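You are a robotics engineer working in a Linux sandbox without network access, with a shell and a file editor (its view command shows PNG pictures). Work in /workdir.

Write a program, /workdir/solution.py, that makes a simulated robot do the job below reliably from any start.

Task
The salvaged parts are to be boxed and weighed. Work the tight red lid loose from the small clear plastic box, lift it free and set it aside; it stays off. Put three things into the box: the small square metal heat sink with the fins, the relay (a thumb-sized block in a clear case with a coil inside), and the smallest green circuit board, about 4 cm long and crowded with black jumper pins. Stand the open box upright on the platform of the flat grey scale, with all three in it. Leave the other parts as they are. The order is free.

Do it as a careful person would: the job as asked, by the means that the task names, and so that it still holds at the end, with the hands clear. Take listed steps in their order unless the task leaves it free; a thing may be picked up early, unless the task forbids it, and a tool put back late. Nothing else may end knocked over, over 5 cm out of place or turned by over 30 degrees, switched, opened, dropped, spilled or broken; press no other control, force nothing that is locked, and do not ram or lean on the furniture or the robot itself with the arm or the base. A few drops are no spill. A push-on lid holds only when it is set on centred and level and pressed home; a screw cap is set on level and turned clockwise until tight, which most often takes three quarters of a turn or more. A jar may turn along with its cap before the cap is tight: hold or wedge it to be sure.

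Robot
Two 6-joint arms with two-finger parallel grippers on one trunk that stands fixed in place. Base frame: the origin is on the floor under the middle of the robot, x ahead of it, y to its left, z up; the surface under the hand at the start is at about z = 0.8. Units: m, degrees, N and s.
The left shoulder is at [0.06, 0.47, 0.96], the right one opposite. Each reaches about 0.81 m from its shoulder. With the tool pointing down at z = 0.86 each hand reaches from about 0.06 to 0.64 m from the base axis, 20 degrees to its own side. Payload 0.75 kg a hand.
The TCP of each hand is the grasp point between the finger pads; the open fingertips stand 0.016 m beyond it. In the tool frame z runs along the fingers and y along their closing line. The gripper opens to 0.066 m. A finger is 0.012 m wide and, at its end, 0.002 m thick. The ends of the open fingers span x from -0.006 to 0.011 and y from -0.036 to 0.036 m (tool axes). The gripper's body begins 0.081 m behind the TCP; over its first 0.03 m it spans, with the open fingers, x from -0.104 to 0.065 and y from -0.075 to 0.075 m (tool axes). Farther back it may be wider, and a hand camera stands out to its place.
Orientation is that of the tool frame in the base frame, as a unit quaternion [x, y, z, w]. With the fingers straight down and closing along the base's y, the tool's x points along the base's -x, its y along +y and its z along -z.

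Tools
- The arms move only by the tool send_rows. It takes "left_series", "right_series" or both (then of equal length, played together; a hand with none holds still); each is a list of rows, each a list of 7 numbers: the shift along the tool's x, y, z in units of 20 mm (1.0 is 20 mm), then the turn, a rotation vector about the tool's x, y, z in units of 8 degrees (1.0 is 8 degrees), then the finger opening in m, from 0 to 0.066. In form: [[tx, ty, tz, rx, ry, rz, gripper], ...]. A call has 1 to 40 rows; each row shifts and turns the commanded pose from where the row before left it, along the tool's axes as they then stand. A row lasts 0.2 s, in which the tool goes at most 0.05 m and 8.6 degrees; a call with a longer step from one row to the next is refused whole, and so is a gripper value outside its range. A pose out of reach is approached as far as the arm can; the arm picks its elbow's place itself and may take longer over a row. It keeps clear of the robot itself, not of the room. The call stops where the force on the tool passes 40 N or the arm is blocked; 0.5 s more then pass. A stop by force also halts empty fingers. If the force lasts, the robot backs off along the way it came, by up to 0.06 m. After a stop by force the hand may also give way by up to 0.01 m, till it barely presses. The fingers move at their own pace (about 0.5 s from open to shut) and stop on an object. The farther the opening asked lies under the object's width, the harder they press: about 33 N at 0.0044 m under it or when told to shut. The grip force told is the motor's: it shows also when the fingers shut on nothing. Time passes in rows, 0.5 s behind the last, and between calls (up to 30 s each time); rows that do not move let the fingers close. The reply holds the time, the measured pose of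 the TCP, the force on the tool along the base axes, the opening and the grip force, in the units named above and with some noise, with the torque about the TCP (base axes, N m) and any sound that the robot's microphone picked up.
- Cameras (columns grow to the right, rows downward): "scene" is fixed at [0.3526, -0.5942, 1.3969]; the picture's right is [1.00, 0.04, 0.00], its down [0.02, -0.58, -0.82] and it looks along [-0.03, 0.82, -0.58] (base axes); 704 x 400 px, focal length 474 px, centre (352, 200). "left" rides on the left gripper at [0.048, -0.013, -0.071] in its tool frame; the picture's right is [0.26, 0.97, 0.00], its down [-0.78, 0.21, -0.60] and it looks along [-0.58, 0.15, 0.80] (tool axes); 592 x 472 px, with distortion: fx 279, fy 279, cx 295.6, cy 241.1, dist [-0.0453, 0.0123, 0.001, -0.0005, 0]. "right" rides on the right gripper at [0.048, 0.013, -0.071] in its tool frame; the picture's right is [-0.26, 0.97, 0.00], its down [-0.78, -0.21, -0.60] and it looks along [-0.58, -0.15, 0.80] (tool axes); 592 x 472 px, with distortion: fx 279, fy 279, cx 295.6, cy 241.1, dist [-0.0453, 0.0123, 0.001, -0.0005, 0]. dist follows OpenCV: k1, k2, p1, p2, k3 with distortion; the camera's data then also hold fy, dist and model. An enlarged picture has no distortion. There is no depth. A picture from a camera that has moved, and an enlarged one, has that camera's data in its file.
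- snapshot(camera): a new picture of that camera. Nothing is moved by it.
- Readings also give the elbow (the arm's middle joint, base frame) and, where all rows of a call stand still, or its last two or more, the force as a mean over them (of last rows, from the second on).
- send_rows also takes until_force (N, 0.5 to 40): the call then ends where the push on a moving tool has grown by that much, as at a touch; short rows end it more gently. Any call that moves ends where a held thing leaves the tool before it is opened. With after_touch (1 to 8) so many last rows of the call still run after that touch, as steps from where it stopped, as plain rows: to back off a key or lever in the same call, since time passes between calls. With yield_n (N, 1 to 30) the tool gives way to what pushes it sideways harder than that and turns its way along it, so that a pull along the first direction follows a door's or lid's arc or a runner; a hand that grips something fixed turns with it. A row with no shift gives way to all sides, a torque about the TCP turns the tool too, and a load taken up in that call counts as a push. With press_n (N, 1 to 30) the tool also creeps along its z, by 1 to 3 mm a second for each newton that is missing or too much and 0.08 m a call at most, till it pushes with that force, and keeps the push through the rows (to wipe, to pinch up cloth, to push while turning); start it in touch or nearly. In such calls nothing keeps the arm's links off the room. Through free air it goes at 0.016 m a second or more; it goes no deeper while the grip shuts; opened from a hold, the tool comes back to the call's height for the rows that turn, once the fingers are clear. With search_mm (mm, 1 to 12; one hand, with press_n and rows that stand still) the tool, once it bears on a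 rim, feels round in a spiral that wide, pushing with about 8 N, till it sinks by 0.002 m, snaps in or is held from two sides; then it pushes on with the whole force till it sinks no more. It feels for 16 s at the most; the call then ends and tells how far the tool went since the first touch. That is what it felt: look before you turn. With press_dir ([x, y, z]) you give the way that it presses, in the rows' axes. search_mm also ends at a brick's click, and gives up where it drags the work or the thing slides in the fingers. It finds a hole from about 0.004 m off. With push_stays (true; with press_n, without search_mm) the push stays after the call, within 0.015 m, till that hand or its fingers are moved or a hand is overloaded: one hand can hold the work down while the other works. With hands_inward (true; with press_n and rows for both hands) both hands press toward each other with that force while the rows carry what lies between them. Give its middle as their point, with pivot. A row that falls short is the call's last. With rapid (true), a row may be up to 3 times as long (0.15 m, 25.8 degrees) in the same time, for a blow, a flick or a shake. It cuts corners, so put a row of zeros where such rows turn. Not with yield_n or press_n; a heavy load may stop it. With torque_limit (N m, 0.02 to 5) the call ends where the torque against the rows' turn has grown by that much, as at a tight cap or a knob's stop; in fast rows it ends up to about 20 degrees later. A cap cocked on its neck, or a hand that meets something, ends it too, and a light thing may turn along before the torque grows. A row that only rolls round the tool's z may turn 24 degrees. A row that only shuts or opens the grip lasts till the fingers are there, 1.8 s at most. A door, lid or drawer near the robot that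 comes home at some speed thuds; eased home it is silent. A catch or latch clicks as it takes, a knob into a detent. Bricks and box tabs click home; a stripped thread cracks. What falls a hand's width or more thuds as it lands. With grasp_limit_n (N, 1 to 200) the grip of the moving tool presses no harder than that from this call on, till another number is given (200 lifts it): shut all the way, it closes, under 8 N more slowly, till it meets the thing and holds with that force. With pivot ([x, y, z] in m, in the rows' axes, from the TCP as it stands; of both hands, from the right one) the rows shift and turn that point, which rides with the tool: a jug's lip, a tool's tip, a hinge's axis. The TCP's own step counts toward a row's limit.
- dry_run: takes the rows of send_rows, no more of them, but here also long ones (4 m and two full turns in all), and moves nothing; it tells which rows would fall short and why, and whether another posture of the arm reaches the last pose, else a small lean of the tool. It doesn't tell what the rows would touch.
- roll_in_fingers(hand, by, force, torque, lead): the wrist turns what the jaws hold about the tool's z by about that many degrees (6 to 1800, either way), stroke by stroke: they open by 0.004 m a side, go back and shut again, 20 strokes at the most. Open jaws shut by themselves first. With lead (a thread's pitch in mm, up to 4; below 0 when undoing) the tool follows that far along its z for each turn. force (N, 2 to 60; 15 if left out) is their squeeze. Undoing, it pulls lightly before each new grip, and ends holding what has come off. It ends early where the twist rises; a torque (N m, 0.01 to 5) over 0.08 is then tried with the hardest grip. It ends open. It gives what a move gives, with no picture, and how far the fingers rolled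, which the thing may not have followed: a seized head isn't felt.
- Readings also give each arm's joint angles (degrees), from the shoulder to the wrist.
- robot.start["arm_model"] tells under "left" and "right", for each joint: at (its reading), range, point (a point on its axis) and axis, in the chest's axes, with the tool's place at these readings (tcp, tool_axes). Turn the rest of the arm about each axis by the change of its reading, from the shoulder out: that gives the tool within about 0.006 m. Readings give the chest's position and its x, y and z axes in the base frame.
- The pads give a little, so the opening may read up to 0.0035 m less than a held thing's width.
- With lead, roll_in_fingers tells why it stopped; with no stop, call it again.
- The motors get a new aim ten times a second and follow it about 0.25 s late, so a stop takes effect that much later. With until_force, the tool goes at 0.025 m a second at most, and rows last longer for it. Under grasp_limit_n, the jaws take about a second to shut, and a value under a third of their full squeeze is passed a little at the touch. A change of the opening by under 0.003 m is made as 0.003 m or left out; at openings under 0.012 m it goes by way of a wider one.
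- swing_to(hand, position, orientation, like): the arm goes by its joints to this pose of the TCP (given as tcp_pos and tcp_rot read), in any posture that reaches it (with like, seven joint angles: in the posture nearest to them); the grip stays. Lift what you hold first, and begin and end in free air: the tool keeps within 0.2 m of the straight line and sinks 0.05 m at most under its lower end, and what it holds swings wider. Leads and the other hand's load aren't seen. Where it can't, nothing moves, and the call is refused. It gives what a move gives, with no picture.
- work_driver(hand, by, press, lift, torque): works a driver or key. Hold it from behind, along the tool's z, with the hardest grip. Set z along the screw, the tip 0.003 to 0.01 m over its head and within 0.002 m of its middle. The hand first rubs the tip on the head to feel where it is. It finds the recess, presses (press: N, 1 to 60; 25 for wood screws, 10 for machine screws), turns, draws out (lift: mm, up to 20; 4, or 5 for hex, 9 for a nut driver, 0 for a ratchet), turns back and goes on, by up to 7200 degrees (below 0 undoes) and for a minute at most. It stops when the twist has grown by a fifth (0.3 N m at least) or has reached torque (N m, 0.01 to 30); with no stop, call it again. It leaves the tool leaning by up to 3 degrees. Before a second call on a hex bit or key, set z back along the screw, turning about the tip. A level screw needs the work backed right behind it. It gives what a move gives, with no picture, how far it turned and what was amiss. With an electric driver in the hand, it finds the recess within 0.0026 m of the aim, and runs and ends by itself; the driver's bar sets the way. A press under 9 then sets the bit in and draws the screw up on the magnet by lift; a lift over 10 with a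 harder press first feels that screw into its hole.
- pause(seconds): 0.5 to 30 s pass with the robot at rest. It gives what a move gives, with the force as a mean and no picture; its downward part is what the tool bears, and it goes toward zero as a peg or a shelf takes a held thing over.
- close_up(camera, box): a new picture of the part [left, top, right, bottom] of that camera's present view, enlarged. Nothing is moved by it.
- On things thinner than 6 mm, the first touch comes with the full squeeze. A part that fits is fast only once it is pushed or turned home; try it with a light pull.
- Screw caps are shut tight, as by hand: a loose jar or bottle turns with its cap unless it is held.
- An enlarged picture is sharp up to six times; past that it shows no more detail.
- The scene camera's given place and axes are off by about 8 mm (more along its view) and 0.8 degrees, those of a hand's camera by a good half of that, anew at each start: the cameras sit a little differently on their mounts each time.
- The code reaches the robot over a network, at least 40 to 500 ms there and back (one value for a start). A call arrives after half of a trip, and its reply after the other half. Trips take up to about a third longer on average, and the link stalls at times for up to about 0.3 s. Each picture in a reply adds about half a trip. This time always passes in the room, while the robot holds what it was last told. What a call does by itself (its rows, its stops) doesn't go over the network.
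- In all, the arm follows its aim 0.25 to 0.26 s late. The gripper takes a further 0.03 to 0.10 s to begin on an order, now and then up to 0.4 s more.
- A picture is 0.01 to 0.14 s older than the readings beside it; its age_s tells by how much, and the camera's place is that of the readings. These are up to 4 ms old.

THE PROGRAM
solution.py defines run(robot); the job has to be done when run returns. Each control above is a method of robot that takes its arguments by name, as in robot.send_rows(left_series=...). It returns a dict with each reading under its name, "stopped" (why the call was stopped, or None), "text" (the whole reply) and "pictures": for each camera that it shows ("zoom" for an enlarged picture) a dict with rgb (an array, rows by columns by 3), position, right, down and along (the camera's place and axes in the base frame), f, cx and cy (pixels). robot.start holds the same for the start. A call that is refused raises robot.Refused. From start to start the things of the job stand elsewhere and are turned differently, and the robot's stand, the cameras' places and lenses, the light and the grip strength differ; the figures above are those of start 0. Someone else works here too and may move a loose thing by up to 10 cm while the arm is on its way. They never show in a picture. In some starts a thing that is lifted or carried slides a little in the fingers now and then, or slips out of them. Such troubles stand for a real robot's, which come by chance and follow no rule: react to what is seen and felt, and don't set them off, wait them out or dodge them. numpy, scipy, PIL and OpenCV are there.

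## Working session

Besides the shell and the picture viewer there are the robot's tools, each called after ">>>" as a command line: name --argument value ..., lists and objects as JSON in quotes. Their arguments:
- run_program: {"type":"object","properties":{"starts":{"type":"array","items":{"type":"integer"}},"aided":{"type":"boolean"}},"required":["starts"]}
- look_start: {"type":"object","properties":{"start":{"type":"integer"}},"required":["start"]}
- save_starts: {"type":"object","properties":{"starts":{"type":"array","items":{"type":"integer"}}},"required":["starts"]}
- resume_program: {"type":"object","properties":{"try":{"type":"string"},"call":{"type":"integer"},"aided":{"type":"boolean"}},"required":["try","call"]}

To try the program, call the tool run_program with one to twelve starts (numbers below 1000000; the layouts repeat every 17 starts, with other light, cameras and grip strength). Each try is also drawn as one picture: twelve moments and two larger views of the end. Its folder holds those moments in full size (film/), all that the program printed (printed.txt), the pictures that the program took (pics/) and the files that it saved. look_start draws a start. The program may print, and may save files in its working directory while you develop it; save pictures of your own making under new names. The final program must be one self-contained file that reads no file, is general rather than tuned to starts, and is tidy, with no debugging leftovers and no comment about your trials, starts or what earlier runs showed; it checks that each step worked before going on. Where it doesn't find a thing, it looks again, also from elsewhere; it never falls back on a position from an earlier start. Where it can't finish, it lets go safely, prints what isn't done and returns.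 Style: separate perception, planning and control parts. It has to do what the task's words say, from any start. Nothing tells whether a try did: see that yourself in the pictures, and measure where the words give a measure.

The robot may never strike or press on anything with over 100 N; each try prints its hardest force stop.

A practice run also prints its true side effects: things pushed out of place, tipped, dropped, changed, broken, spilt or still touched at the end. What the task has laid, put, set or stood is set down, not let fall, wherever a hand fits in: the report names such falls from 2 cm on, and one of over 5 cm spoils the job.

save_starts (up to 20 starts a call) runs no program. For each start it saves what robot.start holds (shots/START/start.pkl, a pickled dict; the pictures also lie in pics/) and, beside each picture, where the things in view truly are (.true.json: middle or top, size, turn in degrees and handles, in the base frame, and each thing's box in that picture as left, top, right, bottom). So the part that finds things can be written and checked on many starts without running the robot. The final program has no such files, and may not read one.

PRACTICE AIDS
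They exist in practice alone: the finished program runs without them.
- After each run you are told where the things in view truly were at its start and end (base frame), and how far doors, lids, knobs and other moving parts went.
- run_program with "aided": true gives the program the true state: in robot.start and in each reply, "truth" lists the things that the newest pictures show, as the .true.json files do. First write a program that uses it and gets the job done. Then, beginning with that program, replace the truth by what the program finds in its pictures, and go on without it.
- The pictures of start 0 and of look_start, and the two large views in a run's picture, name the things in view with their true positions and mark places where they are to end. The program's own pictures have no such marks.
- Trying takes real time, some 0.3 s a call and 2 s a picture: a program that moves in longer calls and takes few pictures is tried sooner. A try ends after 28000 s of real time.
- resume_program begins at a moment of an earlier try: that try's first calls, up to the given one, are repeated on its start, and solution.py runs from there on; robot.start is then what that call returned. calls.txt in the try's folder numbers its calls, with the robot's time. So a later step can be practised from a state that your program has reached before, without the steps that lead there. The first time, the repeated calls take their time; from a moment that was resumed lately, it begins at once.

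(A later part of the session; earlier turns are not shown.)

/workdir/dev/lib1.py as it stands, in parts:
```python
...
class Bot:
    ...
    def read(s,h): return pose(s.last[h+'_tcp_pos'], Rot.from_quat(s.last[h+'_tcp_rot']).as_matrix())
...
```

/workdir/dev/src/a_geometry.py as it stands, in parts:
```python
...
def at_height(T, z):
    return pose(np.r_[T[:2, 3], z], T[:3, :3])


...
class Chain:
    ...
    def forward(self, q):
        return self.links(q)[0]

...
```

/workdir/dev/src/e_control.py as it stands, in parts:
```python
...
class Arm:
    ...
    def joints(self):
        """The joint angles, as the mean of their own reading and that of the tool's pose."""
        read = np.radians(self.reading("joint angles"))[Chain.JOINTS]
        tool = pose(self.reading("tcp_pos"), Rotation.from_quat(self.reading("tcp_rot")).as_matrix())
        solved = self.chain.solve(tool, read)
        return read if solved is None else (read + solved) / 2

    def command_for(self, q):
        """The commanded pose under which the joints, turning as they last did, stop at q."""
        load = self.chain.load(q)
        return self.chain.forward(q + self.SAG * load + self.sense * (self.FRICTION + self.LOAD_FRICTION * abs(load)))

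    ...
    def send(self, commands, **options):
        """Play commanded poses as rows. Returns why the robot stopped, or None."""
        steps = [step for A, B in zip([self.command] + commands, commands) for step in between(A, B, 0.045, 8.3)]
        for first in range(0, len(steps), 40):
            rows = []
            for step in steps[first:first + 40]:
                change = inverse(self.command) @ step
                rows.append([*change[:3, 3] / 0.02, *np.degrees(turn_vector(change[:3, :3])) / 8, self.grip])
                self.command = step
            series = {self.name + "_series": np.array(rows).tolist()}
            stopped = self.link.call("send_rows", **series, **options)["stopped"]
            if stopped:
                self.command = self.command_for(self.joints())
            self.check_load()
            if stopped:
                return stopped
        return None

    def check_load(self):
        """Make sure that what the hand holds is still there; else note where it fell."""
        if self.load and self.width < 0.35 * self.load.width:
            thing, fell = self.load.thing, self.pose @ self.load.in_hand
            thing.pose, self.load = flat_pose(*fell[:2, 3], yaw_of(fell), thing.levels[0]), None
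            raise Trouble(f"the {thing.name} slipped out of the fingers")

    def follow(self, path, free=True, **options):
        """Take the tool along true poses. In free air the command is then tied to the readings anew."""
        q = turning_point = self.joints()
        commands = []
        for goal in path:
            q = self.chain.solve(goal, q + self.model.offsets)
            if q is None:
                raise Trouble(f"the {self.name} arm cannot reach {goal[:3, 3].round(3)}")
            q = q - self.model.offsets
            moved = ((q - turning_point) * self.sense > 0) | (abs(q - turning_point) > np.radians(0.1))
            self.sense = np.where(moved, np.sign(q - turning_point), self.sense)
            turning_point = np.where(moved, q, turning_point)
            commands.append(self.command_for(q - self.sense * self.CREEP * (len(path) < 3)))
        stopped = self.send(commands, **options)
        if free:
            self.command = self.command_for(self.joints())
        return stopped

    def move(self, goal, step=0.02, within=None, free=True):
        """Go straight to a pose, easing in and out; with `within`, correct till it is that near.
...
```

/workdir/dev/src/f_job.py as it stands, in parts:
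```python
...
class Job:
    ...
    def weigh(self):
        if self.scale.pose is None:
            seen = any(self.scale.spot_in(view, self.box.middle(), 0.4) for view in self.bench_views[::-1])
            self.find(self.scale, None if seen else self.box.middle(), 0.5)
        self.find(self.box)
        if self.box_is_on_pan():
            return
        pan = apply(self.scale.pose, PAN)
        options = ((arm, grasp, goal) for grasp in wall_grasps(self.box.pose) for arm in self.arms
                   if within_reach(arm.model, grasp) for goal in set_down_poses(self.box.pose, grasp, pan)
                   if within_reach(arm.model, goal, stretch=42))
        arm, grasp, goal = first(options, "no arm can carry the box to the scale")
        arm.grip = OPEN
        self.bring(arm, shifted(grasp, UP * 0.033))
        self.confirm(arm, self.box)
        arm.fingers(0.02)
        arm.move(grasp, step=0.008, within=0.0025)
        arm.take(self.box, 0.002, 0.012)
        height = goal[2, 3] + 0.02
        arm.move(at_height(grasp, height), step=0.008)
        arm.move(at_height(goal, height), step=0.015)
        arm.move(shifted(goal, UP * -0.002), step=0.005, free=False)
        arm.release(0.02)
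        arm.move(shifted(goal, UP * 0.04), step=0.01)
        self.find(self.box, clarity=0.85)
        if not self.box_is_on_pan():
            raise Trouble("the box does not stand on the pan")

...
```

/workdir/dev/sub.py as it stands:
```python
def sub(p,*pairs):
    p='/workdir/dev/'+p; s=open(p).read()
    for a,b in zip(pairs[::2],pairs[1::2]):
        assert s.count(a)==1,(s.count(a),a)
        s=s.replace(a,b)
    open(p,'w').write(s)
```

```bash
cd /workdir && sed -n '/## \/weigh/,$p' runs/038_start215/log.txt | sed -n 1,30p | cut -c1-200 | sed -E 's/ +/ /g'; cat dev/sum.py
```

```text
## /weigh
 v40 scale SEEN 1.05/1.00 [423.5 -96.7 800. ] y90 t0 h18 d[-2.1 3.7]
148 t290 L n8 p[ 324.3 8.7 1018. ] pitch75 F[-12 20 -9] w65.9/0 q[61 25 64 -2 76 4] 
 err [-0.3 0.7 -0.8 0.5 0. 0.2]
149 snapshot left 
 v41 scale SEEN 1.40/1.00 [425.1 -99.6 800. ] y-89 t0 h18 d[-0.5 0.8]
150 t293 L n8 p[416.4 147.4 939.9] pitch85 F[ 3 -3 8] w65.9/0 q[42 23 81 0 70 2] 
 err [-0.3 -3.2 0.7 -0.5 -0.1 -0.7]
151 close_up left 
 v42 box SEEN 1.23/1.00 [464.6 128.6 800. ] y-3 t0 h53 d[-0.1 -1. ]
152 t297 L n15 p[427.1 131.9 898.3] pitch60 F[ 16 -11 -2] w65.9/0 q[ 36 20 100 27 38 -77] 
 err [ 1. 1.5 -1.7 0.4 0. 0.6]
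153 t299 L n3 p[426.1 129.8 880.4] pitch60 F[ 3 -2 7] w65.9/0 q[ 36 22 101 30 36 -81] 
 err [-0. -0.7 1.4 -0. -0.1 -0.5]
154 snapshot left 
 v43 box STAYS 0.98 best 0.98 d[-0.1 -1. ]
155 t301 L n4 p[425.6 130.8 878.9] pitch60 F[ 4 -3 6] w20.4/0 q[ 36 22 102 30 36 -81] 
156 t303 L n6 p[426. 130.2 847. ] pitch60 F[ 4 -3 7] w20.4/0 q[ 36 25 103 34 32 -86] 
 err [-0.1 -0.3 1. -0.1 0.1 -0.1]
157 t305 L n4 p[427. 130.1 846.1] pitch60 F[ 5 -2 6] w4.8/22 q[ 36 25 103 35 31 -87] box[468 130 827 y-93 t1] hs[465 131 832 y87 t3] jb[466 150 814 y178 t1] rl[465 106 815 y-91 t1] 
158 t306 L n6 p[424.6 131.3 879.4] pitch60 F[ -1 2 -13] w4.4/22 q[ 36 22 102 30 36 -80] box[464 132 857 y-92 t4] hs[461 133 862 y88 t4] jb[460 152 845 y179 t4] rl[460 108 845 y-90 t4] 
 err [-1.5 0.9 -4.6 0.2 0.5 0.2]
159 t310 L n17 p[406. -81.9 888.2] pitch60 F[ 11 -15 2] w0.0/16 q[ 55 47 54 10 50 -45] box[455 61 826 y-89 t0] hs[452 86 830 y68 t0] jb[459 88 814 y171 t0] rl[459 45 814 y-79 t0] sc[430 -10
!! 159 Setback: the box slipped out of the fingers.
## /clear_hands
160 t311 L n2 p[405. -80.8 905.3] pitch60 F[ 1 -1 -9] w0.0/16 q[ 55 46 53 10 52 -45] 
 err [-0.9 1.1 5.3 -0.3 -0.2 -0.2]
161 t313 L n4 p[406.4 -81.7 909.4] pitch59 F[ 16 -23 -1] w65.9/0 q[ 55 46 53 10 52 -44] 
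162 t315 R n4 p[ 330.3 -421.9 1083.4] pitch88 F[1 0 0] w65.9/0 q[ 10 -17 103 1 91 8] 
## /weigh
import sys,glob,re
for d in sorted(sum([glob.glob(g) for g in sys.argv[1:]],[])):
    L=open(d+'/log.txt').read().split('\n'); stage=''; o=[]; last={}; tilt={}; mins={}
    for i,l in enumerate(L):
        if l.startswith('##'): stage=l[3:].split('/')[-1]
        for n,x,y,z,yaw,t in re.findall(r'(box|lid|hs|jb|rl|sc)\[(-?\d+) (-?\d+) (\d+) y(-?\d+) t(\d+)\]',l):
            p=list(map(int,(x,y,z,yaw,t)))
            if n=='box' and p[4]>=4: tilt[stage]=max(tilt.get(stage,0),p[4])
            if n=='sc': o.append('SCALE%s'%p)
            if n in last and last[n][2]-p[2]>12 and re.search(r'/0 q',l): o.append('fall %s %d'%(n,last[n][2]-p[2]))
            if n in('hs','jb','rl') and n in last and not re.search('pick|lower|weigh|shows|clear',stage) : o.append('touch %s@%s%s'%(n,stage[:9],p))
            elif n in('hs','jb','rl') and n not in last and not re.search('pick',stage): o.append('touch %s@%s%s'%(n,stage[:9],p))
            last[n]=p
        m=re.match(r'   v(\d+) (.*) (SEEN|STAYS) ([\d.]+)',l)
        if m:
            k=m[2][:5]+m[3][1]; mins[k]=min(mins.get(k,9),float(m[4]))
            e=re.search(r'd\[ *(\S+) +([^\] ]+)',l)
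            if e and max(abs(float(e[1])),abs(float(e[2])))>6.5: o.append('err v%s %s %s,%s'%(m[1],m[2],e[1],e[2]))
        if l.startswith('!!') and 'Done.' not in l: o.append(l[3:].replace('Setback: the ',''))
        if 'DOUBT' in l: o.append(l.strip())
        if 'stopped' in l and 'left the tool' not in l: o.append('stop@'+l.split()[0])
    n=[i for i,l in enumerate(L) if 'heard: pop' in l]
    print(d[5:],' '.join('%s%.2f'%kv for kv in sorted(mins.items()) if kv[1]<(1.1 if kv[0][-1]=='E' else .85)),tilt or '',' | '.join(o))
```

```bash
cd /workdir && python3 - <<'E'
exec(open('dev/sub.py').read())
sub('src/e_control.py','''            if stopped:
                self.command = self.command_for(self.joints())
            self.check_load()''','''            if stopped:
                self.command = self.chain.forward(self.joints())
            self.check_load()''',
'''        if free:
            self.command = self.command_for(self.joints())
        return stopped''','''        if free and not stopped:
            self.command = self.command_for(self.joints())
        return stopped''')
sub('src/f_job.py','''        height = goal[2, 3] + 0.02
        arm.move(at_height(grasp, height), step=0.008)
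        arm.move(at_height(goal, height), step=0.015)
''','''        height = goal[2, 3] + 0.03
        arm.move(at_height(grasp, height), step=0.008, within=0.004)
        arm.move(at_height(goal, height), step=0.015)
''')
E
cat dev/sub.py dev/mk.sh dev/stub.py; dev/mk.sh dev/spy.py dev/stub.py; cat dev/src/a_geometry.py
```

```text
def sub(p,*pairs):
    p='/workdir/dev/'+p; s=open(p).read()
    for a,b in zip(pairs[::2],pairs[1::2]):
        assert s.count(a)==1,(s.count(a),a)
        s=s.replace(a,b)
    open(p,'w').write(s)
#!/bin/bash
cd /workdir; cat dev/src/*.py "$@" > solution.py; python3 -c "import ast;ast.parse(open('solution.py').read())"
NAMES={'lid':('lid',90),'box':('parts box',90),'scale':('parts scale',0),'heat sink':('heat sink',0),'relay':('clear relay',0),'circuit board':('jumper board',90)}
G={}
_run=run; _jinit=Job.__init__; _print=print
def print(*a,**k):
    if 'file' not in k: res('!!',G['spy'].n,*a) if 'spy' in G else _print(*a,**k)
    else: _print(*a,**k)
def _job_init(job,spy):
    _jinit(job,spy); G['job']=job
    for name in('calibrate','loosen_lid','set_lid_aside','pick','box_part','lower_into_box','shows_in_box','weigh','find','confirm','clear_hands'):
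        def wrap(name,fn):
            def g(*a,**k):
                old=G['stage']; G['stage']=old+'/'+name+''.join(':'+x.name for x in a if isinstance(x,Thing))
                if name not in('find','confirm'): log('##',G['stage'])
                try: return fn(*a,**k)
                finally: G['stage']=old
            return g
        setattr(job,name,wrap(name,getattr(job,name)))
    cal=job.calibrate
    def cal2():
        cal()
        if 'lid' in spy.T:
            c=spy.T['lid']['centre']; spy.off=np.median([np.r_[f.pose[:2,3]-c[:2],0] for v in job.bench_views[:4] for f in find_lid(v,np.r_[c[:2],.8],.05) if f.clarity>1] or [np.zeros(3)],0); log('off',mm(spy.off))
        for d,v in zip(G['keep'][-len(job.bench_views):],job.bench_views): d['pose']=v.pose; d['off']=spy.off
    job.calibrate=cal2
def run(robot):
    G['spy']=spy=Spy(robot); spy.off=np.zeros(3); G['keep']=keep=[]; G['stage']=''; Job.__init__=_job_init
    look=Arm.look
    def look2(s,*a,**k):
        v=look(s,*a,**k); keep.append(pack(v,h=s.name,kind='zoom' if a else 'full',stage=G['stage'],T=dict(spy.T),off=spy.off,n=spy.n,w=s.width)); return v
    Arm.look=look2
    spot=Thing.spot_in
    def spot2(s,view,middle,reach,clarity=1.0,levels=None):
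        f=s.finder; S=[]
        def f2(*a):
            for x in f(*a): S.append(x); yield x
        s.finder=f2
        try: r=spot(s,view,middle,reach,clarity,levels)
        finally: s.finder=f
        b=max(S,key=lambda x:x.clarity,default=None); t=spy.T.get(NAMES[s.name][0])
        log('   v%d'%(len(keep)-3),s.name,'SEEN' if r else 'not','' if b is None else '%.2f/%.2f %s y%.0f t%.0f h%.0f'%(b.clarity,clarity,mm(b.pose[:3,3]),yaw_of(b.pose),np.degrees(np.arccos(min(1,b.pose[2,2]))),b.size[2]*1000),'' if b is None or t is None else 'd%s'%mm(b.pose[:2,3]-t['centre'][:2]-spy.off[:2]))
        return r
    Thing.spot_in=spot2
    stays=Thing.stays_in
    def stays2(s,view):
        f=s.finder; S=[]
        def f2(*a):
            for x in f(*a): S.append(x); yield x
        s.finder=f2
        try: r=stays(s,view)
        finally: s.finder=f
        t=spy.T.get(NAMES[s.name][0]); d=mm(s.pose[:2,3]-t['centre'][:2]-spy.off[:2]) if t else None
        (log if r else res)('   v%d'%(len(keep)-3),s.name,'STAYS' if r else 'DOUBT','%.2f best %.2f'%(max([x.clarity for x in S if distance(x.pose,s.pose[:3,3])<.009],default=0),max([x.clarity for x in S],default=0)),'d%s'%d)
        return r
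    Thing.stays_in=stays2
    try: _run(spy)
    finally: pickle.dump(dict(views=keep[2:]),open('views.pkl','wb'))
"""Open the parts box, fill it with three salvaged parts and stand it on the scale.

The file has five parts: geometry, perception, planning, control and the job itself.
Lengths are metres in the base frame; poses are 4x4 matrices.
"""
import collections
import itertools

import cv2
import numpy as np
from scipy.optimize import least_squares
from scipy.spatial.transform import Rotation

BENCH = 0.8
OPEN = 0.066
UP = np.array([0.0, 0.0, 1.0])


class Trouble(Exception):
    """A step did not work out."""


# ======================================================================================
# Geometry
# ======================================================================================

def unit(v):
    return np.asarray(v, float) / np.linalg.norm(v)


def turn(vector):
    return cv2.Rodrigues(np.asarray(vector, float))[0]


def turn_vector(R):
    return Rotation.from_matrix(R).as_rotvec()


def about_z(degrees):
    return turn(UP * np.radians(degrees))


def pose(position, R=np.eye(3)):
    T = np.eye(4)
    T[:3, :3], T[:3, 3] = R, position
    return T


def inverse(T):
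    return pose(-T[:3, :3].T @ T[:3, 3], T[:3, :3].T)


def apply(T, points):
    return np.asarray(points) @ T[:3, :3].T + T[:3, 3]


def shifted(T, shift):
    return pose(T[:3, 3] + shift, T[:3, :3])


def at_height(T, z):
    return pose(np.r_[T[:2, 3], z], T[:3, :3])


def distance(T, point):
    """How far a pose is from a point, as seen from above."""
    return np.linalg.norm(T[:2, 3] - point[:2])


def nudged(T, change):
    """T shifted by change[:3] and turned on the spot by the rotation vector change[3:]."""
    return pose(T[:3, 3] + change[:3], turn(change[3:]) @ T[:3, :3])


def difference(A, B):
    """The change for which nudged(A, change) is B."""
    return np.r_[B[:3, 3] - A[:3, 3], turn_vector(B[:3, :3] @ A[:3, :3].T)]


def between(A, B, shift, degrees):
    """Even steps from A (left out) to B, none longer than the given shift and turn."""
    change = difference(A, B)
    size = max(np.linalg.norm(change[:3]) / shift, np.degrees(np.linalg.norm(change[3:])) / degrees)
    count = max(1, int(np.ceil(size)))
    return [nudged(A, change * (k + 1) / count) for k in range(count)]


def aim(heading, pitch, roll=0.0):
    """Tool axes for fingers that point along `heading`, `pitch` degrees below level.

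    With no roll the fingers close level and the camera is on the lower side.
    """
    return about_z(heading) @ turn([0, np.radians(90 + pitch), 0]) @ about_z(roll)


def flat_pose(x, y, yaw, z=BENCH):
    return pose([x, y, z], about_z(yaw))


def yaw_of(T):
    return np.degrees(np.arctan2(T[1, 0], T[0, 0]))


def wrapped(angle, period=360.0):
    return (angle + period / 2) % period - period / 2


def cross(a, b):
    return a[..., [1, 2, 0]] * b[..., [2, 0, 1]] - a[..., [2, 0, 1]] * b[..., [1, 2, 0]]


class Chain:
    """Kinematics of one arm; joint angles are radians."""

    JOINTS = [0, 1, 3, 4, 5, 6]

    def __init__(self, model, chest):
        self.rest = np.radians(model["at"])[self.JOINTS]
        self.low, self.high = np.radians(model["range"])[self.JOINTS].T
        self.points = apply(chest, model["point"])[self.JOINTS]
        self.axes = [unit(chest[:3, :3] @ model["axis"][j]) for j in self.JOINTS]
        R = Rotation.from_matrix(np.transpose(model["tool_axes"])).as_matrix()
        self.tool = chest @ pose(model["tcp"], R)

    def links(self, q):
        """The tool's pose, and a point on and the direction of each joint's axis."""
        R, shift, points, axes = np.eye(3), np.zeros(3), [], []
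        for point, axis, angle in zip(self.points, self.axes, q - self.rest):
            points.append(R @ point + shift)
            axes.append(R @ axis)
            R = R @ turn(axis * angle)
            shift = points[-1] - R @ point
        return pose(shift, R) @ self.tool, np.array(points), np.array(axes)

    def forward(self, q):
        return self.links(q)[0]

    def solve(self, goal, q):
        """The joint angles near q that give this pose, or None if it is out of reach."""
        for _ in range(40):
            T, points, axes = self.links(q)
            error = difference(T, goal) * [1, 1, 1, 0.2, 0.2, 0.2]
            if np.linalg.norm(error) < 3e-5:
                return q
            J = np.c_[cross(axes, T[:3, 3] - points), 0.2 * axes].T
            step = np.linalg.solve(J.T @ J + 2e-5 * np.eye(6), J.T @ error)
            q = np.clip(q + step * min(1.0, 0.3 / np.abs(step).max()), self.low, self.high)
        return None

    def load(self, q):
        """The moment of the arm's weight about each joint, in relative units."""
        T, points, axes = self.links(q)
        masses = [(0.6, points[2], 2), (0.6, points[4], 4), (1.0, T[:3, 3] - 0.11 * T[:3, 2], 6)]
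        return sum(weight * (cross(place - points, -UP) * axes).sum(1) * (np.arange(6) < joints)
                   for weight, place, joints in masses)
```

```bash
cd /workdir && cat dev/src/b_camera.py dev/src/c_things.py
```

```text
# ======================================================================================
# Perception: cameras and self-calibration
# ======================================================================================

def camera_pose(picture):
    axes = np.column_stack([picture["right"], picture["down"], picture["along"]])
    return pose(picture["position"], Rotation.from_matrix(axes).as_matrix())


class View:
    """A picture with its camera model. Pixel (i, j) has its middle at (i + 0.5, j + 0.5)."""

    def __init__(self, picture):
        self.rgb = picture["rgb"]
        self.focal = picture["f"]
        self.centre = np.array([picture["cx"], picture["cy"]])
        self.distortion = picture.get("dist")
        self.pose = camera_pose(picture)
        self.hidden = np.zeros(self.rgb.shape[:2], bool)

    def project(self, points, camera=None):
        local = apply(inverse(self.pose if camera is None else camera), np.atleast_2d(points))
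        depth = np.maximum(local[:, 2], 1e-3)
        x, y = local[:, 0] / depth, local[:, 1] / depth
        if self.distortion is not None:
            k1, k2, p1, p2, k3 = self.distortion
            r2 = np.minimum(x * x + y * y, 3)
            gain = 1 + r2 * (k1 + r2 * (k2 + r2 * k3))
            x, y = (x * gain + 2 * p1 * x * y + p2 * (r2 + 2 * x * x),
                    y * gain + 2 * p2 * x * y + p1 * (r2 + 2 * y * y))
        return np.column_stack([x, y]) * self.focal + self.centre

    def shows(self, points):
        """Whether points lie in the picture and are seen from well above."""
        pixels, rays = self.project(points), self.pose[:3, 3] - points
        return ((pixels > 0) & (pixels < self.rgb.shape[1::-1])).all(1) & (rays[:, 2] > 0.5 * np.hypot(*rays.T[:2]))

    def cover(self, points):
        """Take what lies behind the hull of these points as hidden."""
        hull = cv2.convexHull(np.int32(self.project(points)))
        self.hidden |= grown(cv2.fillConvexPoly(np.zeros(self.hidden.shape, np.uint8), hull, 1), 6)

    def on_level(self, pixels, z):
        """Where the rays through these pixels meet the level z."""
        flat = (np.atleast_2d(pixels) - self.centre) / self.focal
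        if self.distortion is not None:
            flat = cv2.undistortPoints(flat[:, None], np.eye(3), np.array(self.distortion))[:, 0]
        return meet_level(self.pose, np.c_[flat, np.ones(len(flat))], z)


def meet_level(camera, rays, z):
    rays = rays @ camera[:3, :3].T
    return camera[:3, 3] + rays * ((z - camera[2, 3]) / rays[:, 2:])


class TopView:
    """A view redrawn as seen from straight above; true to scale on the level z.

    Columns run along the base's x and rows along its y.
    """

    def __init__(self, view, middle, reach, z, cell):
        self.cell, self.z = cell, z
        self.corner = np.asarray(middle[:2]) - reach
        size = int(round(2 * reach / cell))
        points = self.place(np.mgrid[:size, :size][::-1].reshape(2, -1).T)
        pixels = (view.project(points) - 0.5).astype(np.float32).reshape(size, size, 2)
        self.rgb = cv2.remap(view.rgb.astype(np.float32), pixels, None, cv2.INTER_LINEAR)
        self.seen = cv2.remap(np.uint8(~view.hidden), pixels, None, cv2.INTER_NEAREST) > 0
        ranges = np.linalg.norm(points - view.pose[:3, 3], axis=1)
        self.grain = (ranges ** 2 / (view.pose[2, 3] - z) / view.focal).reshape(size, size)

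    def place(self, cells):
        cells = np.atleast_2d(cells)
        return np.c_[self.corner + (cells + 0.5) * self.cell, np.full(len(cells), self.z)]

    def cells(self, points):
        return (np.atleast_2d(points)[:, :2] - self.corner) / self.cell - 0.5


def blur(image, sigma):
    return cv2.GaussianBlur(image.astype(np.float32), (0, 0), sigma)


def grown(mask, cells):
    """The mask widened by so many cells, or narrowed where that is below zero."""
    disc = cv2.getStructuringElement(cv2.MORPH_ELLIPSE, (2 * abs(cells) + 1,) * 2)
    return (cv2.dilate if cells > 0 else cv2.erode)(np.uint8(mask), disc) > 0


# A finger's outline in the tool frame, measured from its pad: back along the camera's side,
# across the tip and back along the far side.
FINGER = np.array([[17.6, 22.7, -31.0], [8.2, 0.4, 17.3], [-1.6, 0.1, 16.4], [-22.5, 5.6, -41.0]]) / 1000


def finger_outline(opening, side):
    line = np.vstack([np.linspace(FINGER[0], FINGER[1], 6), np.linspace(FINGER[2], FINGER[3], 6)])
    return (line + [0, opening / 2, 0]) * [1, side, 1]


def finger_mask(view, mount, opening):
    """The part of a hand camera's picture that its own fingers cover."""
    mask = np.zeros(view.rgb.shape[:2], np.uint8)
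    knuckle = np.array([[x, opening / 2 + y, z] for y in (0.003, 0.034) for x, z in
                        [(0.03, -0.036), (0.036, -0.046), (0.034, -0.06), (0, -0.06), (0, -0.03)]])
    for side in (-1, 1):
        line = view.project(finger_outline(opening, side), mount)
        near = line[5] + unit(line[3] - line[5]) * 6 * view.focal
        far = line[6] + unit(line[9] - line[6]) * 6 * view.focal
        cv2.fillPoly(mask, [np.int32([near, line[5], line[6], far, near + far - line[5]])], 1)
        cv2.fillConvexPoly(mask, cv2.convexHull(np.int32(view.project(knuckle * [1, side, 1], mount))), 1)
    return grown(mask, 6)


def distance_to_line(points, line):
    start, run = line[:-1], np.diff(line, axis=0)
    share = np.clip(((points[:, None] - start) * run).sum(2) / (run * run).sum(1), 0, 1)
    return np.linalg.norm(points[:, None] - start - share[..., None] * run, axis=2).min(1)


def mount_from_fingers(view, mount):
    """The camera's pose on the hand, from the open fingers' outline against a light ground."""
    grey = blur(view.rgb.mean(2), 0.7)
    level = (np.median(grey[60:140, 200:400]) + np.percentile(grey[250:400], 20)) / 2
    dark = cv2.resize(grey, None, fx=4, fy=4, interpolation=cv2.INTER_CUBIC) < level
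    contours = cv2.findContours(np.uint8(dark), cv2.RETR_EXTERNAL, cv2.CHAIN_APPROX_NONE)[0]
    edge = (np.vstack([c[::8, 0] for c in contours]) + 0.5) / 4
    edges = {}
    for side in (-1, 1):
        line = view.project(finger_outline(OPEN, side), mount)
        edges[side] = edge[(np.linalg.norm(edge - line[5], axis=1) < 110) & (distance_to_line(edge, line) < 40)]

    def misfit(change):
        camera = nudged(mount, change)
        return np.concatenate([distance_to_line(edges[side], view.project(finger_outline(OPEN, side), camera))
                               for side in edges] + [change / 0.003])

    change = np.zeros(6)
    for scale in (10, 2, 0.7):
        change = least_squares(misfit, change, loss="cauchy", f_scale=scale, x_scale=0.003, max_nfev=25).x
    return nudged(mount, change) if (misfit(change)[:-6] < 1).sum() > 100 else None


def is_bench(rgb, sigma):
    """Where a picture shows the blue bench top, whatever the camera's colour cast."""
    smooth = blur(rgb, sigma) + 1
    blueness = np.log(smooth[..., 2] / smooth[..., 0])
    return blueness > np.percentile(np.r_[blueness[blueness > 0.12], 0.4], 80) - 0.3


class BenchMarks:
    """Recognisable spots of the bench's pattern in one view."""

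    def __init__(self, view, middle):
        top = TopView(view, middle, 0.32, BENCH, 0.001)
        usable = grown(top.seen & (top.grain < 0.0022) & is_bench(top.rgb, 3), -3)
        grey = np.log(blur(top.rgb.mean(2), 0.7) + 8)
        detail = (grey - blur(grey * usable, 6) / (blur(usable, 6) + 1e-3)) * usable
        contrast = np.sqrt((detail ** 2).sum() / (usable.sum() + 1)) + 1e-6
        image = np.uint8(np.clip(128 + 45 * detail / contrast, 0, 255))
        sift = cv2.SIFT_create(contrastThreshold=0.02)
        found = {tuple(np.round(k.pt)): k for k in sift.detect(image, np.uint8(grown(usable, -3))) if k.size < 14}
        best = sorted(found.values(), key=lambda k: -k.response)[:900]
        best, looks = sift.compute(image, [cv2.KeyPoint(*k.pt, k.size, 0, k.response, k.octave) for k in best])
        cells = np.array([k.pt for k in best]).reshape(-1, 2)
        self.looks = looks / np.linalg.norm(looks, axis=1)[:, None] if len(best) else np.zeros((0, 128))
        self.places = top.place(cells)
        self.rays = apply(inverse(view.pose), self.places)
        self.grain = np.maximum(top.grain[tuple(cells.astype(int).T[::-1])], 0.0008)

    def match(self, other):
        """Indices of the spots that both views show, here and there; None if too few."""
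        if min(len(self.places), len(other.places)) < 15:
            return None
        apart = np.hypot(*(self.places[:, None, k] - other.places[None, :, k] for k in (0, 1)))
        alike = np.where(apart < 0.08, self.looks @ other.looks.T, 0)
        there = alike.argmax(1)
        here = np.flatnonzero((alike.argmax(0)[there] == np.arange(len(there))) & (alike.max(1) > 0.87))
        there = there[here]
        if len(here) < 15:
            return None
        agree = cv2.findHomography(self.places[here, :2] * 1000, other.places[there, :2] * 1000, cv2.RANSAC, 1.5)[1]
        agree = agree[:, 0] > 0
        return (here[agree][:80], there[agree][:80]) if agree.sum() >= 15 else None


class HandModel:
    """Where a hand and its camera truly are, given the joint readings."""

    def __init__(self, chain, mount):
        self.chain = chain
        self.mount = mount
        self.offsets = np.zeros(6)

    def tool(self, q):
        return self.chain.forward(q + self.offsets)

    def camera(self, q):
        return self.tool(q) @ self.mount

    def camera_and_slopes(self, q):
        """The camera's pose, and how it shifts and turns with the offsets and the mount."""
        tool, points, axes = self.chain.links(q + self.offsets)
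        camera = tool @ self.mount
        joints = np.c_[cross(axes, camera[:3, 3] - points), axes].T
        return camera, np.c_[joints, np.kron(np.eye(2), tool[:3, :3])]


def slopes_on_bench(camera, points):
    """How points seen on the bench move as the camera shifts and turns."""
    rays = points - camera[:3, 3]
    motion = np.stack([np.broadcast_to(e, rays.shape) for e in np.eye(3)] + [cross(e, rays) for e in np.eye(3)], 2)
    return motion[:, :2] - (rays[:, :2] / rays[:, 2:])[..., None] * motion[:, 2:]


def calibrate(models, shots, mount_spread=(0.0007, 0.003)):
    """Fit joint offsets and camera mounts so that all views agree on the bench's pattern.

    A shot is (index of the model, joint readings, bench marks). Returns, for each model,
    how many of its shots agree well with others.
    """
    pairs = [(a, b, shots[a][2].match(shots[b][2])) for a, b in itertools.combinations(range(len(shots)), 2)]
    pairs = [(a, b, *match) for a, b, match in pairs if match]
    mounts = [model.mount for model in models]
    spread = np.tile(np.r_[np.radians([2, 2, 2, 4, 3, 3]), np.repeat(mount_spread, 3)], len(models))
    state = np.concatenate([np.r_[model.offsets, np.zeros(6)] for model in models])
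    for scale in (30, 10, 5, 2, 1, 1, 1):
        normal, gradient = np.diag(spread ** -2.0), state / spread ** 2
        cameras = [models[index].camera_and_slopes(q) for index, q, _ in shots]
        support = np.zeros(len(shots))
        for a, b, here, there in pairs:
            ends = [meet_level(cameras[k][0], shots[k][2].rays[ids], BENCH) for k, ids in ((a, here), (b, there))]
            noise = np.hypot(shots[a][2].grain[here], shots[b][2].grain[there])
            error = (ends[0] - ends[1])[:, :2] / noise[:, None]
            slopes = np.zeros((len(error), 2, len(state)))
            for k, sign in ((a, 1), (b, -1)):
                first = 12 * shots[k][0]
                slopes[..., first:first + 12] += sign * slopes_on_bench(cameras[k][0], sum(ends) / 2) @ cameras[k][1]
            weight = 1 / np.sqrt(1 + (error ** 2).sum(1) / scale ** 2)
            J = (slopes * (weight / noise)[:, None, None]).reshape(-1, len(state))
            normal += J.T @ J
            gradient += J.T @ (error * weight[:, None]).ravel()
            support[[a, b]] += (np.linalg.norm(error, axis=1) < 1).sum()
        state = state - np.linalg.solve(normal, gradient)
        for model, mount, values in zip(models, mounts, state.reshape(-1, 12)):
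            model.offsets, model.mount = values[:6], nudged(mount, values[6:])
    return [sum(shot[0] == index and count >= 60 for shot, count in zip(shots, support))
            for index in range(len(models))]




# ======================================================================================
# Perception: matching shapes
# ======================================================================================

def rounded_outline(half_x, half_y, radius, z, steps=6):
    angles = np.concatenate([np.linspace(0, np.pi / 2, steps + 1) + k * np.pi / 2 for k in range(4)])
    corners = np.repeat([[1, 1], [-1, 1], [-1, -1], [1, -1]], steps + 1, 0) * [half_x - radius, half_y - radius]
    return np.c_[corners + radius * np.c_[np.cos(angles), np.sin(angles)], np.full(len(angles), z)]


def rectangle(half_x, half_y, z):
    return np.array([[half_x, half_y, z], [-half_x, half_y, z], [-half_x, -half_y, z], [half_x, -half_y, z]])


def block(xs, ys, zs):
    return np.array(list(itertools.product(xs, ys, zs)), float)


def corners_of(size):
    """The corners of a block that stands with its middle over the origin."""
    return block((-0.5, 0.5), (-0.5, 0.5), (0, 1)) * size


def segments(points, longest=0.045):
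    """The straight pieces of a line through these points."""
    pieces = []
        stops = np.linspace(a, b, 2 + int(np.linalg.norm(b - a) / longest))
        pieces += zip(stops, stops[1:])
    return np.array(pieces)


def loop(points, longest=0.045):
    return segments(np.vstack([points, points[:1]]), longest)


def outside_by(points, corners):
    """How far each point lies outside the convex hull of the corners; below zero inside."""
    hull = corners[cv2.convexHull(np.float32(corners), returnPoints=False)[:, 0]]
    run = np.roll(hull, -1, 0) - hull
    normals = np.c_[run[:, 1], -run[:, 0]] / (np.linalg.norm(run, axis=1)[:, None] + 1e-9)
    return ((points[:, None] - hull) * normals).sum(2).max(1)


def fit_outline(view, mask, shape, guess, level=True):
    """Shift and turn a shape till its silhouette matches the mask's edge; a level one keeps its height.

    Returns its pose and the share of the edge that fits.
    """
    edge = np.vstack(cv2.findContours(np.uint8(mask), cv2.RETR_EXTERNAL, cv2.CHAIN_APPROX_NONE)[0])[:, 0]
    free = ~np.pad(view.hidden[2:-2, 2:-2], 2, constant_values=True)
    edge = edge[free[edge[:, 1], edge[:, 0]]] + 0.5
    edge = edge[::1 + len(edge) // 250]
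    if len(edge) < 20:
        return guess, 0.0
    per_metre = view.focal / np.linalg.norm(guess[:3, 3] - view.pose[:3, 3])
    freedom = np.array([1, 1, 0, 0, 0, 20] if level else [1, 1, 1, 8, 8, 20])

    def misfit(change):
        placed = nudged(guess, change * freedom)
        gaps = np.min([outside_by(edge, view.project(apply(placed, piece))) for piece in shape], 0)
< truncated lines 314-332 >
...[k, 4] >= least]


def footprint(view, mask, z):
    """The pose (long side along y) and the size of the rectangle round a region, taken to lie at z."""
    edge = np.vstack(cv2.findContours(np.uint8(mask), cv2.RETR_EXTERNAL, cv2.CHAIN_APPROX_NONE)[0])[:, 0] + 0.5
    middle, size, angle = cv2.minAreaRect(np.float32(view.on_level(edge, z)[:, :2]))
    return flat_pose(*middle, wrapped(angle + 90 * (size[0] > size[1]), 180)), np.sort(size)


def slid(image, shift):
    return cv2.warpAffine(image, np.c_[np.eye(2), shift], image.shape[::-1], borderMode=cv2.BORDER_REPLICATE)


def colours_on(view, T, size):
    """The colours that the view shows on the middle of a block's top face."""
    spots = np.c_[np.mgrid[-0.4:0.4:24j, -0.4:0.4:24j].reshape(2, -1).T, np.ones(576)] * size
    column, row = np.floor(view.project(apply(T, spots))).astype(int).T
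    inside = (column >= 0) & (column < view.rgb.shape[1]) & (row >= 0) & (row < view.rgb.shape[0])
    column, row = column[inside], row[inside]
    return blur(view.rgb, 1)[row, column][~view.hidden[row, column]] + 6


def plain_share(colours, spread, tint=1.4):
    """The share of these colours that are grey within a factor `tint` and alike within a factor `spread`."""
    if not len(colours):
        return 0.0
    light = colours.mean(1)
    grey = colours.max(1) < tint * colours.min(1)
    return np.mean(grey & (abs(np.log(light / np.median(light))) < np.log(spread)))


class Lines:
    """How clearly each pixel of a view lies on a line of each direction, from 0 to 1."""

    ANGLES = np.arange(12) * np.pi / 12

    def __init__(self, view, middle):
        self.view = view
        self.per_metre = view.focal / np.linalg.norm(middle - view.pose[:3, 3])
        self.unseen = np.pad(view.hidden[1:-1, 1:-1], 1, constant_values=True)
        self.maps = None

    def steps(self, image, half):
        """Take steps in the image as lines; one of `half` counts as half clear."""
        sigma = max(1.0, 0.0004 * self.per_metre)
        dy, dx = np.gradient(blur(image, sigma) * 2.5 * sigma)
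        strengths = np.maximum([abs(dy * np.cos(a) - dx * np.sin(a)) - 1.5 * abs(dx * np.cos(a) + dy * np.sin(a))
                                for a in self.ANGLES], 0)
        self.maps = np.float32(strengths / (strengths + half) * ~self.unseen)
        return self

    def streaks(self, image, half, wanted):
        """Take lone thin streaks that are higher than both their sides as lines, within the wanted area."""
        width = max(1.6, 0.001 * self.per_metre)
        smooth, maps = blur(image, width / 2), []
        for a in self.ANGLES:
            along = np.array([np.cos(a), np.sin(a)]) * width
            line = sum(slid(smooth, k * along) for k in (-2, -1, 0, 1, 2)) / 5
            across = 1.3 * along[::-1] * [1, -1]
            strength = np.maximum(line - np.maximum(slid(line, across), slid(line, -across)), 0) * wanted
            clear = strength / (strength + half)
            maps.append(clear - blur(clear, 3 * width))
        self.maps = np.float32(maps) * ~self.unseen
        return self

    def widened(self, slack):
        size = 2 * int(slack * self.per_metre) + 1
        return np.array([cv2.dilate(plane, np.ones((size, size))) for plane in self.maps]) * ~self.unseen

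    def support(self, frame, places, maps):
        """The mean of the maps along a wire frame's segments at each place, given as (x, y, yaw).

        What is out of sight counts a little against a place.
        """
        cos, sin = np.cos(places[:, 2:]), np.sin(places[:, 2:])
        x, y, z = frame.reshape(-1, 3).T
        ends = np.stack([places[:, :1] + cos * x - sin * y, places[:, 1:2] + sin * x + cos * y, z + 0 * cos], 2)
        pixels = self.view.project(ends.reshape(-1, 3)).reshape(len(places), -1, 2, 2)
        run = pixels[:, :, 1] - pixels[:, :, 0]
        direction = np.round(np.arctan2(run[..., 1], run[..., 0]) / self.ANGLES[1]).astype(int) % len(self.ANGLES)
        total = missing = 0
        for share in (0.125, 0.375, 0.625, 0.875):
            spots = np.clip(pixels[:, :, 0] + run * share, 0, np.array(maps.shape[:0:-1]) - 1).astype(int)
            total = total + maps[direction, spots[..., 1], spots[..., 0]] / 4
            missing = missing + self.unseen[spots[..., 1], spots[..., 0]] / 4
        lengths = np.linalg.norm(frame[:, 1] - frame[:, 0], axis=1)
        return total @ lengths / ((1 - 0.7 * missing) @ lengths)

    def search(self, frame, middle, reach, period=180):
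        """Likely poses of a wire frame on the level of `middle` and within reach of it, as (support, pose)."""
        frame = frame + UP * middle[2]
        step = np.r_[[np.linalg.norm(frame[..., :2], axis=2).max() / 9] * 2, np.radians(10)]
        offsets = np.arange(-reach, reach + step[0] / 2, step[0])
        spots = np.array([[middle[0] + x, middle[1] + y, frame[..., 2].mean()] for x in offsets for y in offsets])
        spots = spots[self.view.shows(spots), :2]
        if not len(spots):
            return []
        maps = self.widened(0.7 * step[0])
        layers = [np.c_[spots, np.full(len(spots), yaw)] for yaw in np.radians(np.arange(0, period, 10))]
        scores = np.concatenate([self.support(frame, layer, maps) for layer in layers])
        places, best = np.vstack(layers), []
        for _ in range(16):
            best.append(places[scores.argmax()])
            scores[(abs(places - best[-1]) < 1.5 * step).all(1)] = 0
        around = np.array(list(itertools.product(range(-2, 3), repeat=3)))
        for finer in (2, 4, 9, 20):
            maps = self.widened(0.7 * step[0] / finer)
            nearby = [place + around * step / finer for place in best]
            best = [near[self.support(frame, near, maps).argmax()] for near in nearby]
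        scores = self.support(frame, np.array(best), (self.maps + self.widened(0.0006)) / 2)
        return [(score, flat_pose(x, y, np.degrees(yaw), middle[2])) for score, (x, y, yaw) in zip(scores, best)]


# ======================================================================================
# Perception: the things of the job
# ======================================================================================
# A thing's frame lies under its middle, on whatever it stands on; its longer side runs along y.
# A finder looks within `reach` of `middle`, on that level, and yields sightings.
# A clarity of 1 or more is beyond doubt.

Sighting = collections.namedtuple("Sighting", "clarity pose size")

LID_SIZE = np.array([0.09, 0.13, 0.06])
BOX_SIZE = np.array([0.082, 0.122, 0.053])
SCALE_SIZE = np.array([0.17, 0.22, 0.018])
HEAT_SINK_SIZE = np.array([0.04, 0.04, 0.014])
RELAY_SIZE = np.array([0.026, 0.033, 0.021])
BOARD_SIZE = np.array([0.027, 0.039, 0.019])
PAN = np.array([0, 0.018, 0.018])
FLAP_FOOT = 0.0335

# The lid as it sits on the box: its body and a flap at either end.
LID = [np.vstack([rounded_outline(0.045 - inset, 0.065 - inset, 0.0294 - inset, z) for inset, z in
                  [(0, 0.043), (0, 0.0576), (0.0009, 0.0593), (0.0029, 0.06)]])]
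LID += [block((-0.025, 0.025), (end * 0.0631, end * 0.0651), (FLAP_FOOT, 0.0545)) for end in (-1, 1)]
RIM = loop(rounded_outline(0.041, 0.061, 0.025, 0.052, 3))
SCALE_TOP = np.vstack([loop(rounded_outline(0.085, 0.11, 0.02, 0.018, 2), 0.08),
                       loop(rectangle(0.0305, 0.012, 0.018) - [0, 0.086, 0])])
FINS = np.vstack([segments(np.array([[x + side, -0.0215, 0.014], [x + side, 0.0215, 0.014]]), 0.03)
                  for x in np.linspace(-0.01925, 0.01925, 8) for side in (-0.00075, 0.00075)])


def brightness(view):
    return np.log(view.rgb.mean(2) + 10)


def tints(view):
    """How much yellower and how much greener than red each pixel is, whatever its brightness."""
    red, green, blue = np.moveaxis(np.log(blur(view.rgb, 0.7) + 15), 2, 0)
    return (red + green) / 2 - blue, green - red


def red_mask(rgb):
    red, green, blue = np.moveaxis(blur(rgb, 0.8), 2, 0)
    redness = red - green - np.maximum(1.5 * (green - blue), blue - green)
    core = grown(grown(redness > 0.2 * green + 4, -1), 1)
    return (redness > 0.42 * cv2.dilate(redness, np.ones((7, 7)))) & grown(core, 1) | grown(core, -2)


def upright_half_turn(T):
    """The same pose of a thing that looks alike from both ends, with its yaw within 90 degrees of zero."""
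    return T if T[0, 0] > 0 else T @ flat_pose(0, 0, 180, 0)


def find_lid(view, middle, reach):
    """The lid, in the frame of the box that it would sit on. It may lie level or askew."""
    for region in blobs(red_mask(view.rgb), 300)[:2]:
        rough, size = footprint(view, region, middle[2] + 0.053)
        starts = [flat_pose(*middle[:2], yaw, middle[2]) for yaw in (0, 60, 120)]
        if 0.04 < size[0] and size[1] < 0.2:
            starts += [at_height(rough, middle[2]) @ flat_pose(0, 0, yaw, 0) for yaw in (0, 90)]
        found, share = max((fit_outline(view, region, LID, start) for start in starts), key=lambda fit: fit[1])
        if share < 0.85:
            askew, better = fit_outline(view, region, LID, found, level=False)
            found, share = (askew, better - 0.1) if better - 0.1 > share else (found, share)
        if distance(found, middle) < reach and 0.5 < covered_share(view, region, apply(found, LID[0])):
            yield Sighting(share / 0.72, upright_half_turn(found), LID_SIZE)


def find_box(view, middle, reach):
    """The open box, by its rim."""
    for support, found in Lines(view, middle + UP * 0.05).steps(brightness(view), 0.03).search(RIM, middle, reach):
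        if plain_share(colours_on(view, found, BOX_SIZE), 1.35) > 0.35:
            yield Sighting(support / 0.72, upright_half_turn(found), BOX_SIZE)


def find_scale(view, middle, reach):
    """The scale, with its display towards -y."""
    for support, found in Lines(view, middle).steps(brightness(view), 0.06).search(SCALE_TOP, middle, reach, 360):
        if plain_share(colours_on(view, found, SCALE_SIZE), 1.3) > 0.6:
            yield Sighting(support / 0.6, found, SCALE_SIZE)


def find_heat_sink(view, middle, reach):
    """The heat sink, by its fins or, where they don't face up, by its outline against the bench."""
    for support, found in Lines(view, middle).steps(brightness(view), 0.06).search(FINS, middle, reach):
        if plain_share(colours_on(view, found, HEAT_SINK_SIZE), 2.2, 1.8) > 0.8:
            yield Sighting(support / 0.68, found, HEAT_SINK_SIZE)
    yellow = blur(tints(view)[0], 1)
    for region in blobs(grown(grown(yellow > -0.12, -3), 3) & ~view.hidden, 1500):
        rough, size = footprint(view, region, middle[2] + 0.01)
        if 0.015 < size[0] and 0.036 < size[1] < 0.08 and distance(rough, middle) < reach:
            for size, yaw in itertools.product((HEAT_SINK_SIZE, HEAT_SINK_SIZE[::-1]), (0, 90)):
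                start = at_height(rough, middle[2]) @ flat_pose(0, 0, yaw, 0)
                found, share = fit_outline(view, region, [corners_of(size)], start)
                area = cv2.contourArea(cv2.convexHull(np.float32(view.project(apply(found, corners_of(size))))))
                if region.sum() > 0.75 * area and plain_share(colours_on(view, found, size), 2.2, 1.8) > 0.8:
                    yield Sighting(share / 0.92, found, size)


def find_relay(view, middle, reach):
    """The relay, by the yellowish edges of its clear case; it may lie on any side."""
    yellow, green = tints(view)
    light = brightness(view) > np.percentile(brightness(view), 70)
    gaudy = (yellow - np.median(yellow[light]) > 0.45) | (abs(green - np.median(green[light])) > 0.2)
    lines = Lines(view, middle).streaks(yellow, 0.006, ~grown(gaudy, 3))
    end = rectangle(0.0124, 0.01, -0.016)
    case = np.vstack([loop(end), np.stack([end, end * [1, 1, -1]], 1)])
    for axes, needed in (([0, 2, 1], 0.42), ([1, 2, 0], 0.45), ([1, 0, 2], 0.45)):
        size = RELAY_SIZE[[0, 2, 1]][axes]
        for support, found in lines.search(case[..., axes] + UP * size[2] / 2, middle, reach, 360):
            yield Sighting(support / needed, found, size)


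def find_board(view, middle, reach):
    """The small board: a patch of green that its plate just holds, with nothing green around."""
    top = TopView(view, middle, reach + 0.04, middle[2] + 0.009, 0.001)
    red, green, blue = np.moveaxis(blur(top.rgb, 0.6) + 6, 2, 0)
    greenness = green / np.maximum(red, blue) * top.seen
    is_green = greenness > 1.3
    if not is_green.any():
        return
    ground = top.seen & (greenness < 1.15) & ((blue > 1.25 * red) | (green > 1.2 * np.median(green[is_green])))
    cells = top.place(np.argwhere(np.ones_like(is_green))[:, ::-1])
    wanted = ((abs(cells - middle)[:, :2] < reach).all(1) & view.shows(cells)).reshape(is_green.shape)
    grid = np.mgrid[-35:36, -35:36][::-1] / 1000
    for yaw in range(0, 180, 3):
        across, along = np.tensordot(about_z(-yaw)[:2, :2], grid, 1)
        beyond = np.maximum(abs(across) - BOARD_SIZE[0] / 2, abs(along) - BOARD_SIZE[1] / 2)
        inside = np.clip(0.5 - beyond / 0.001, 0, 1)
        around = np.float32((beyond > 0.002) & (beyond < 0.012))
        score = (cv2.filter2D(np.float32(is_green - 0.3 * ground - 0.3 * ~top.seen), -1, inside)
                 - cv2.filter2D(np.float32(2 * (greenness > 1.15) + 0.15 * ~top.seen), -1, around)) / inside.sum()
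        _, most, _, cell = cv2.minMaxLoc(score * wanted)
        yield Sighting(most / 0.14, flat_pose(*top.place(np.array(cell))[0, :2], yaw, middle[2]), BOARD_SIZE)


class Thing:
    """Something to be found, and where it was last seen.

    It stands on one of `levels`, and shows well from `height` over the bench in a picture `span` wide.
    """

    def __init__(self, name, finder, levels, height, span):
        self.name, self.finder, self.levels, self.height, self.span = name, finder, levels, height, span
        self.pose = self.size = self.doubted_at = None

    def middle(self):
        return apply(self.pose, UP * self.size[2] / 2)

    def spot_in(self, view, middle, reach, clarity=1.0, levels=None):
        """Take note of the thing if the view shows it clearly enough. Returns whether it does."""
        sightings = [sighting for level in levels or self.levels
                     for sighting in self.finder(view, np.r_[middle[:2], level], reach)]
        best = max(sightings, key=lambda sighting: sighting.clarity, default=None)
        if best is None or best.clarity < clarity:
            return False
        self.pose, self.size = best.pose, best.size
        return True

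    def stays_in(self, view):
        """Whether the view shows the thing where it was last seen, rather than somewhere near."""
        place = self.pose[:3, 3]
        sightings = list(self.finder(view, place, 0.012)) + list(self.finder(view, place, 0.04))
        there = max((sighting.clarity for sighting in sightings if distance(sighting.pose, place) < 0.009), default=0)
        return there > 0.7 and not any(sighting.clarity > max(1, 1.15 * there) for sighting in sightings)
```

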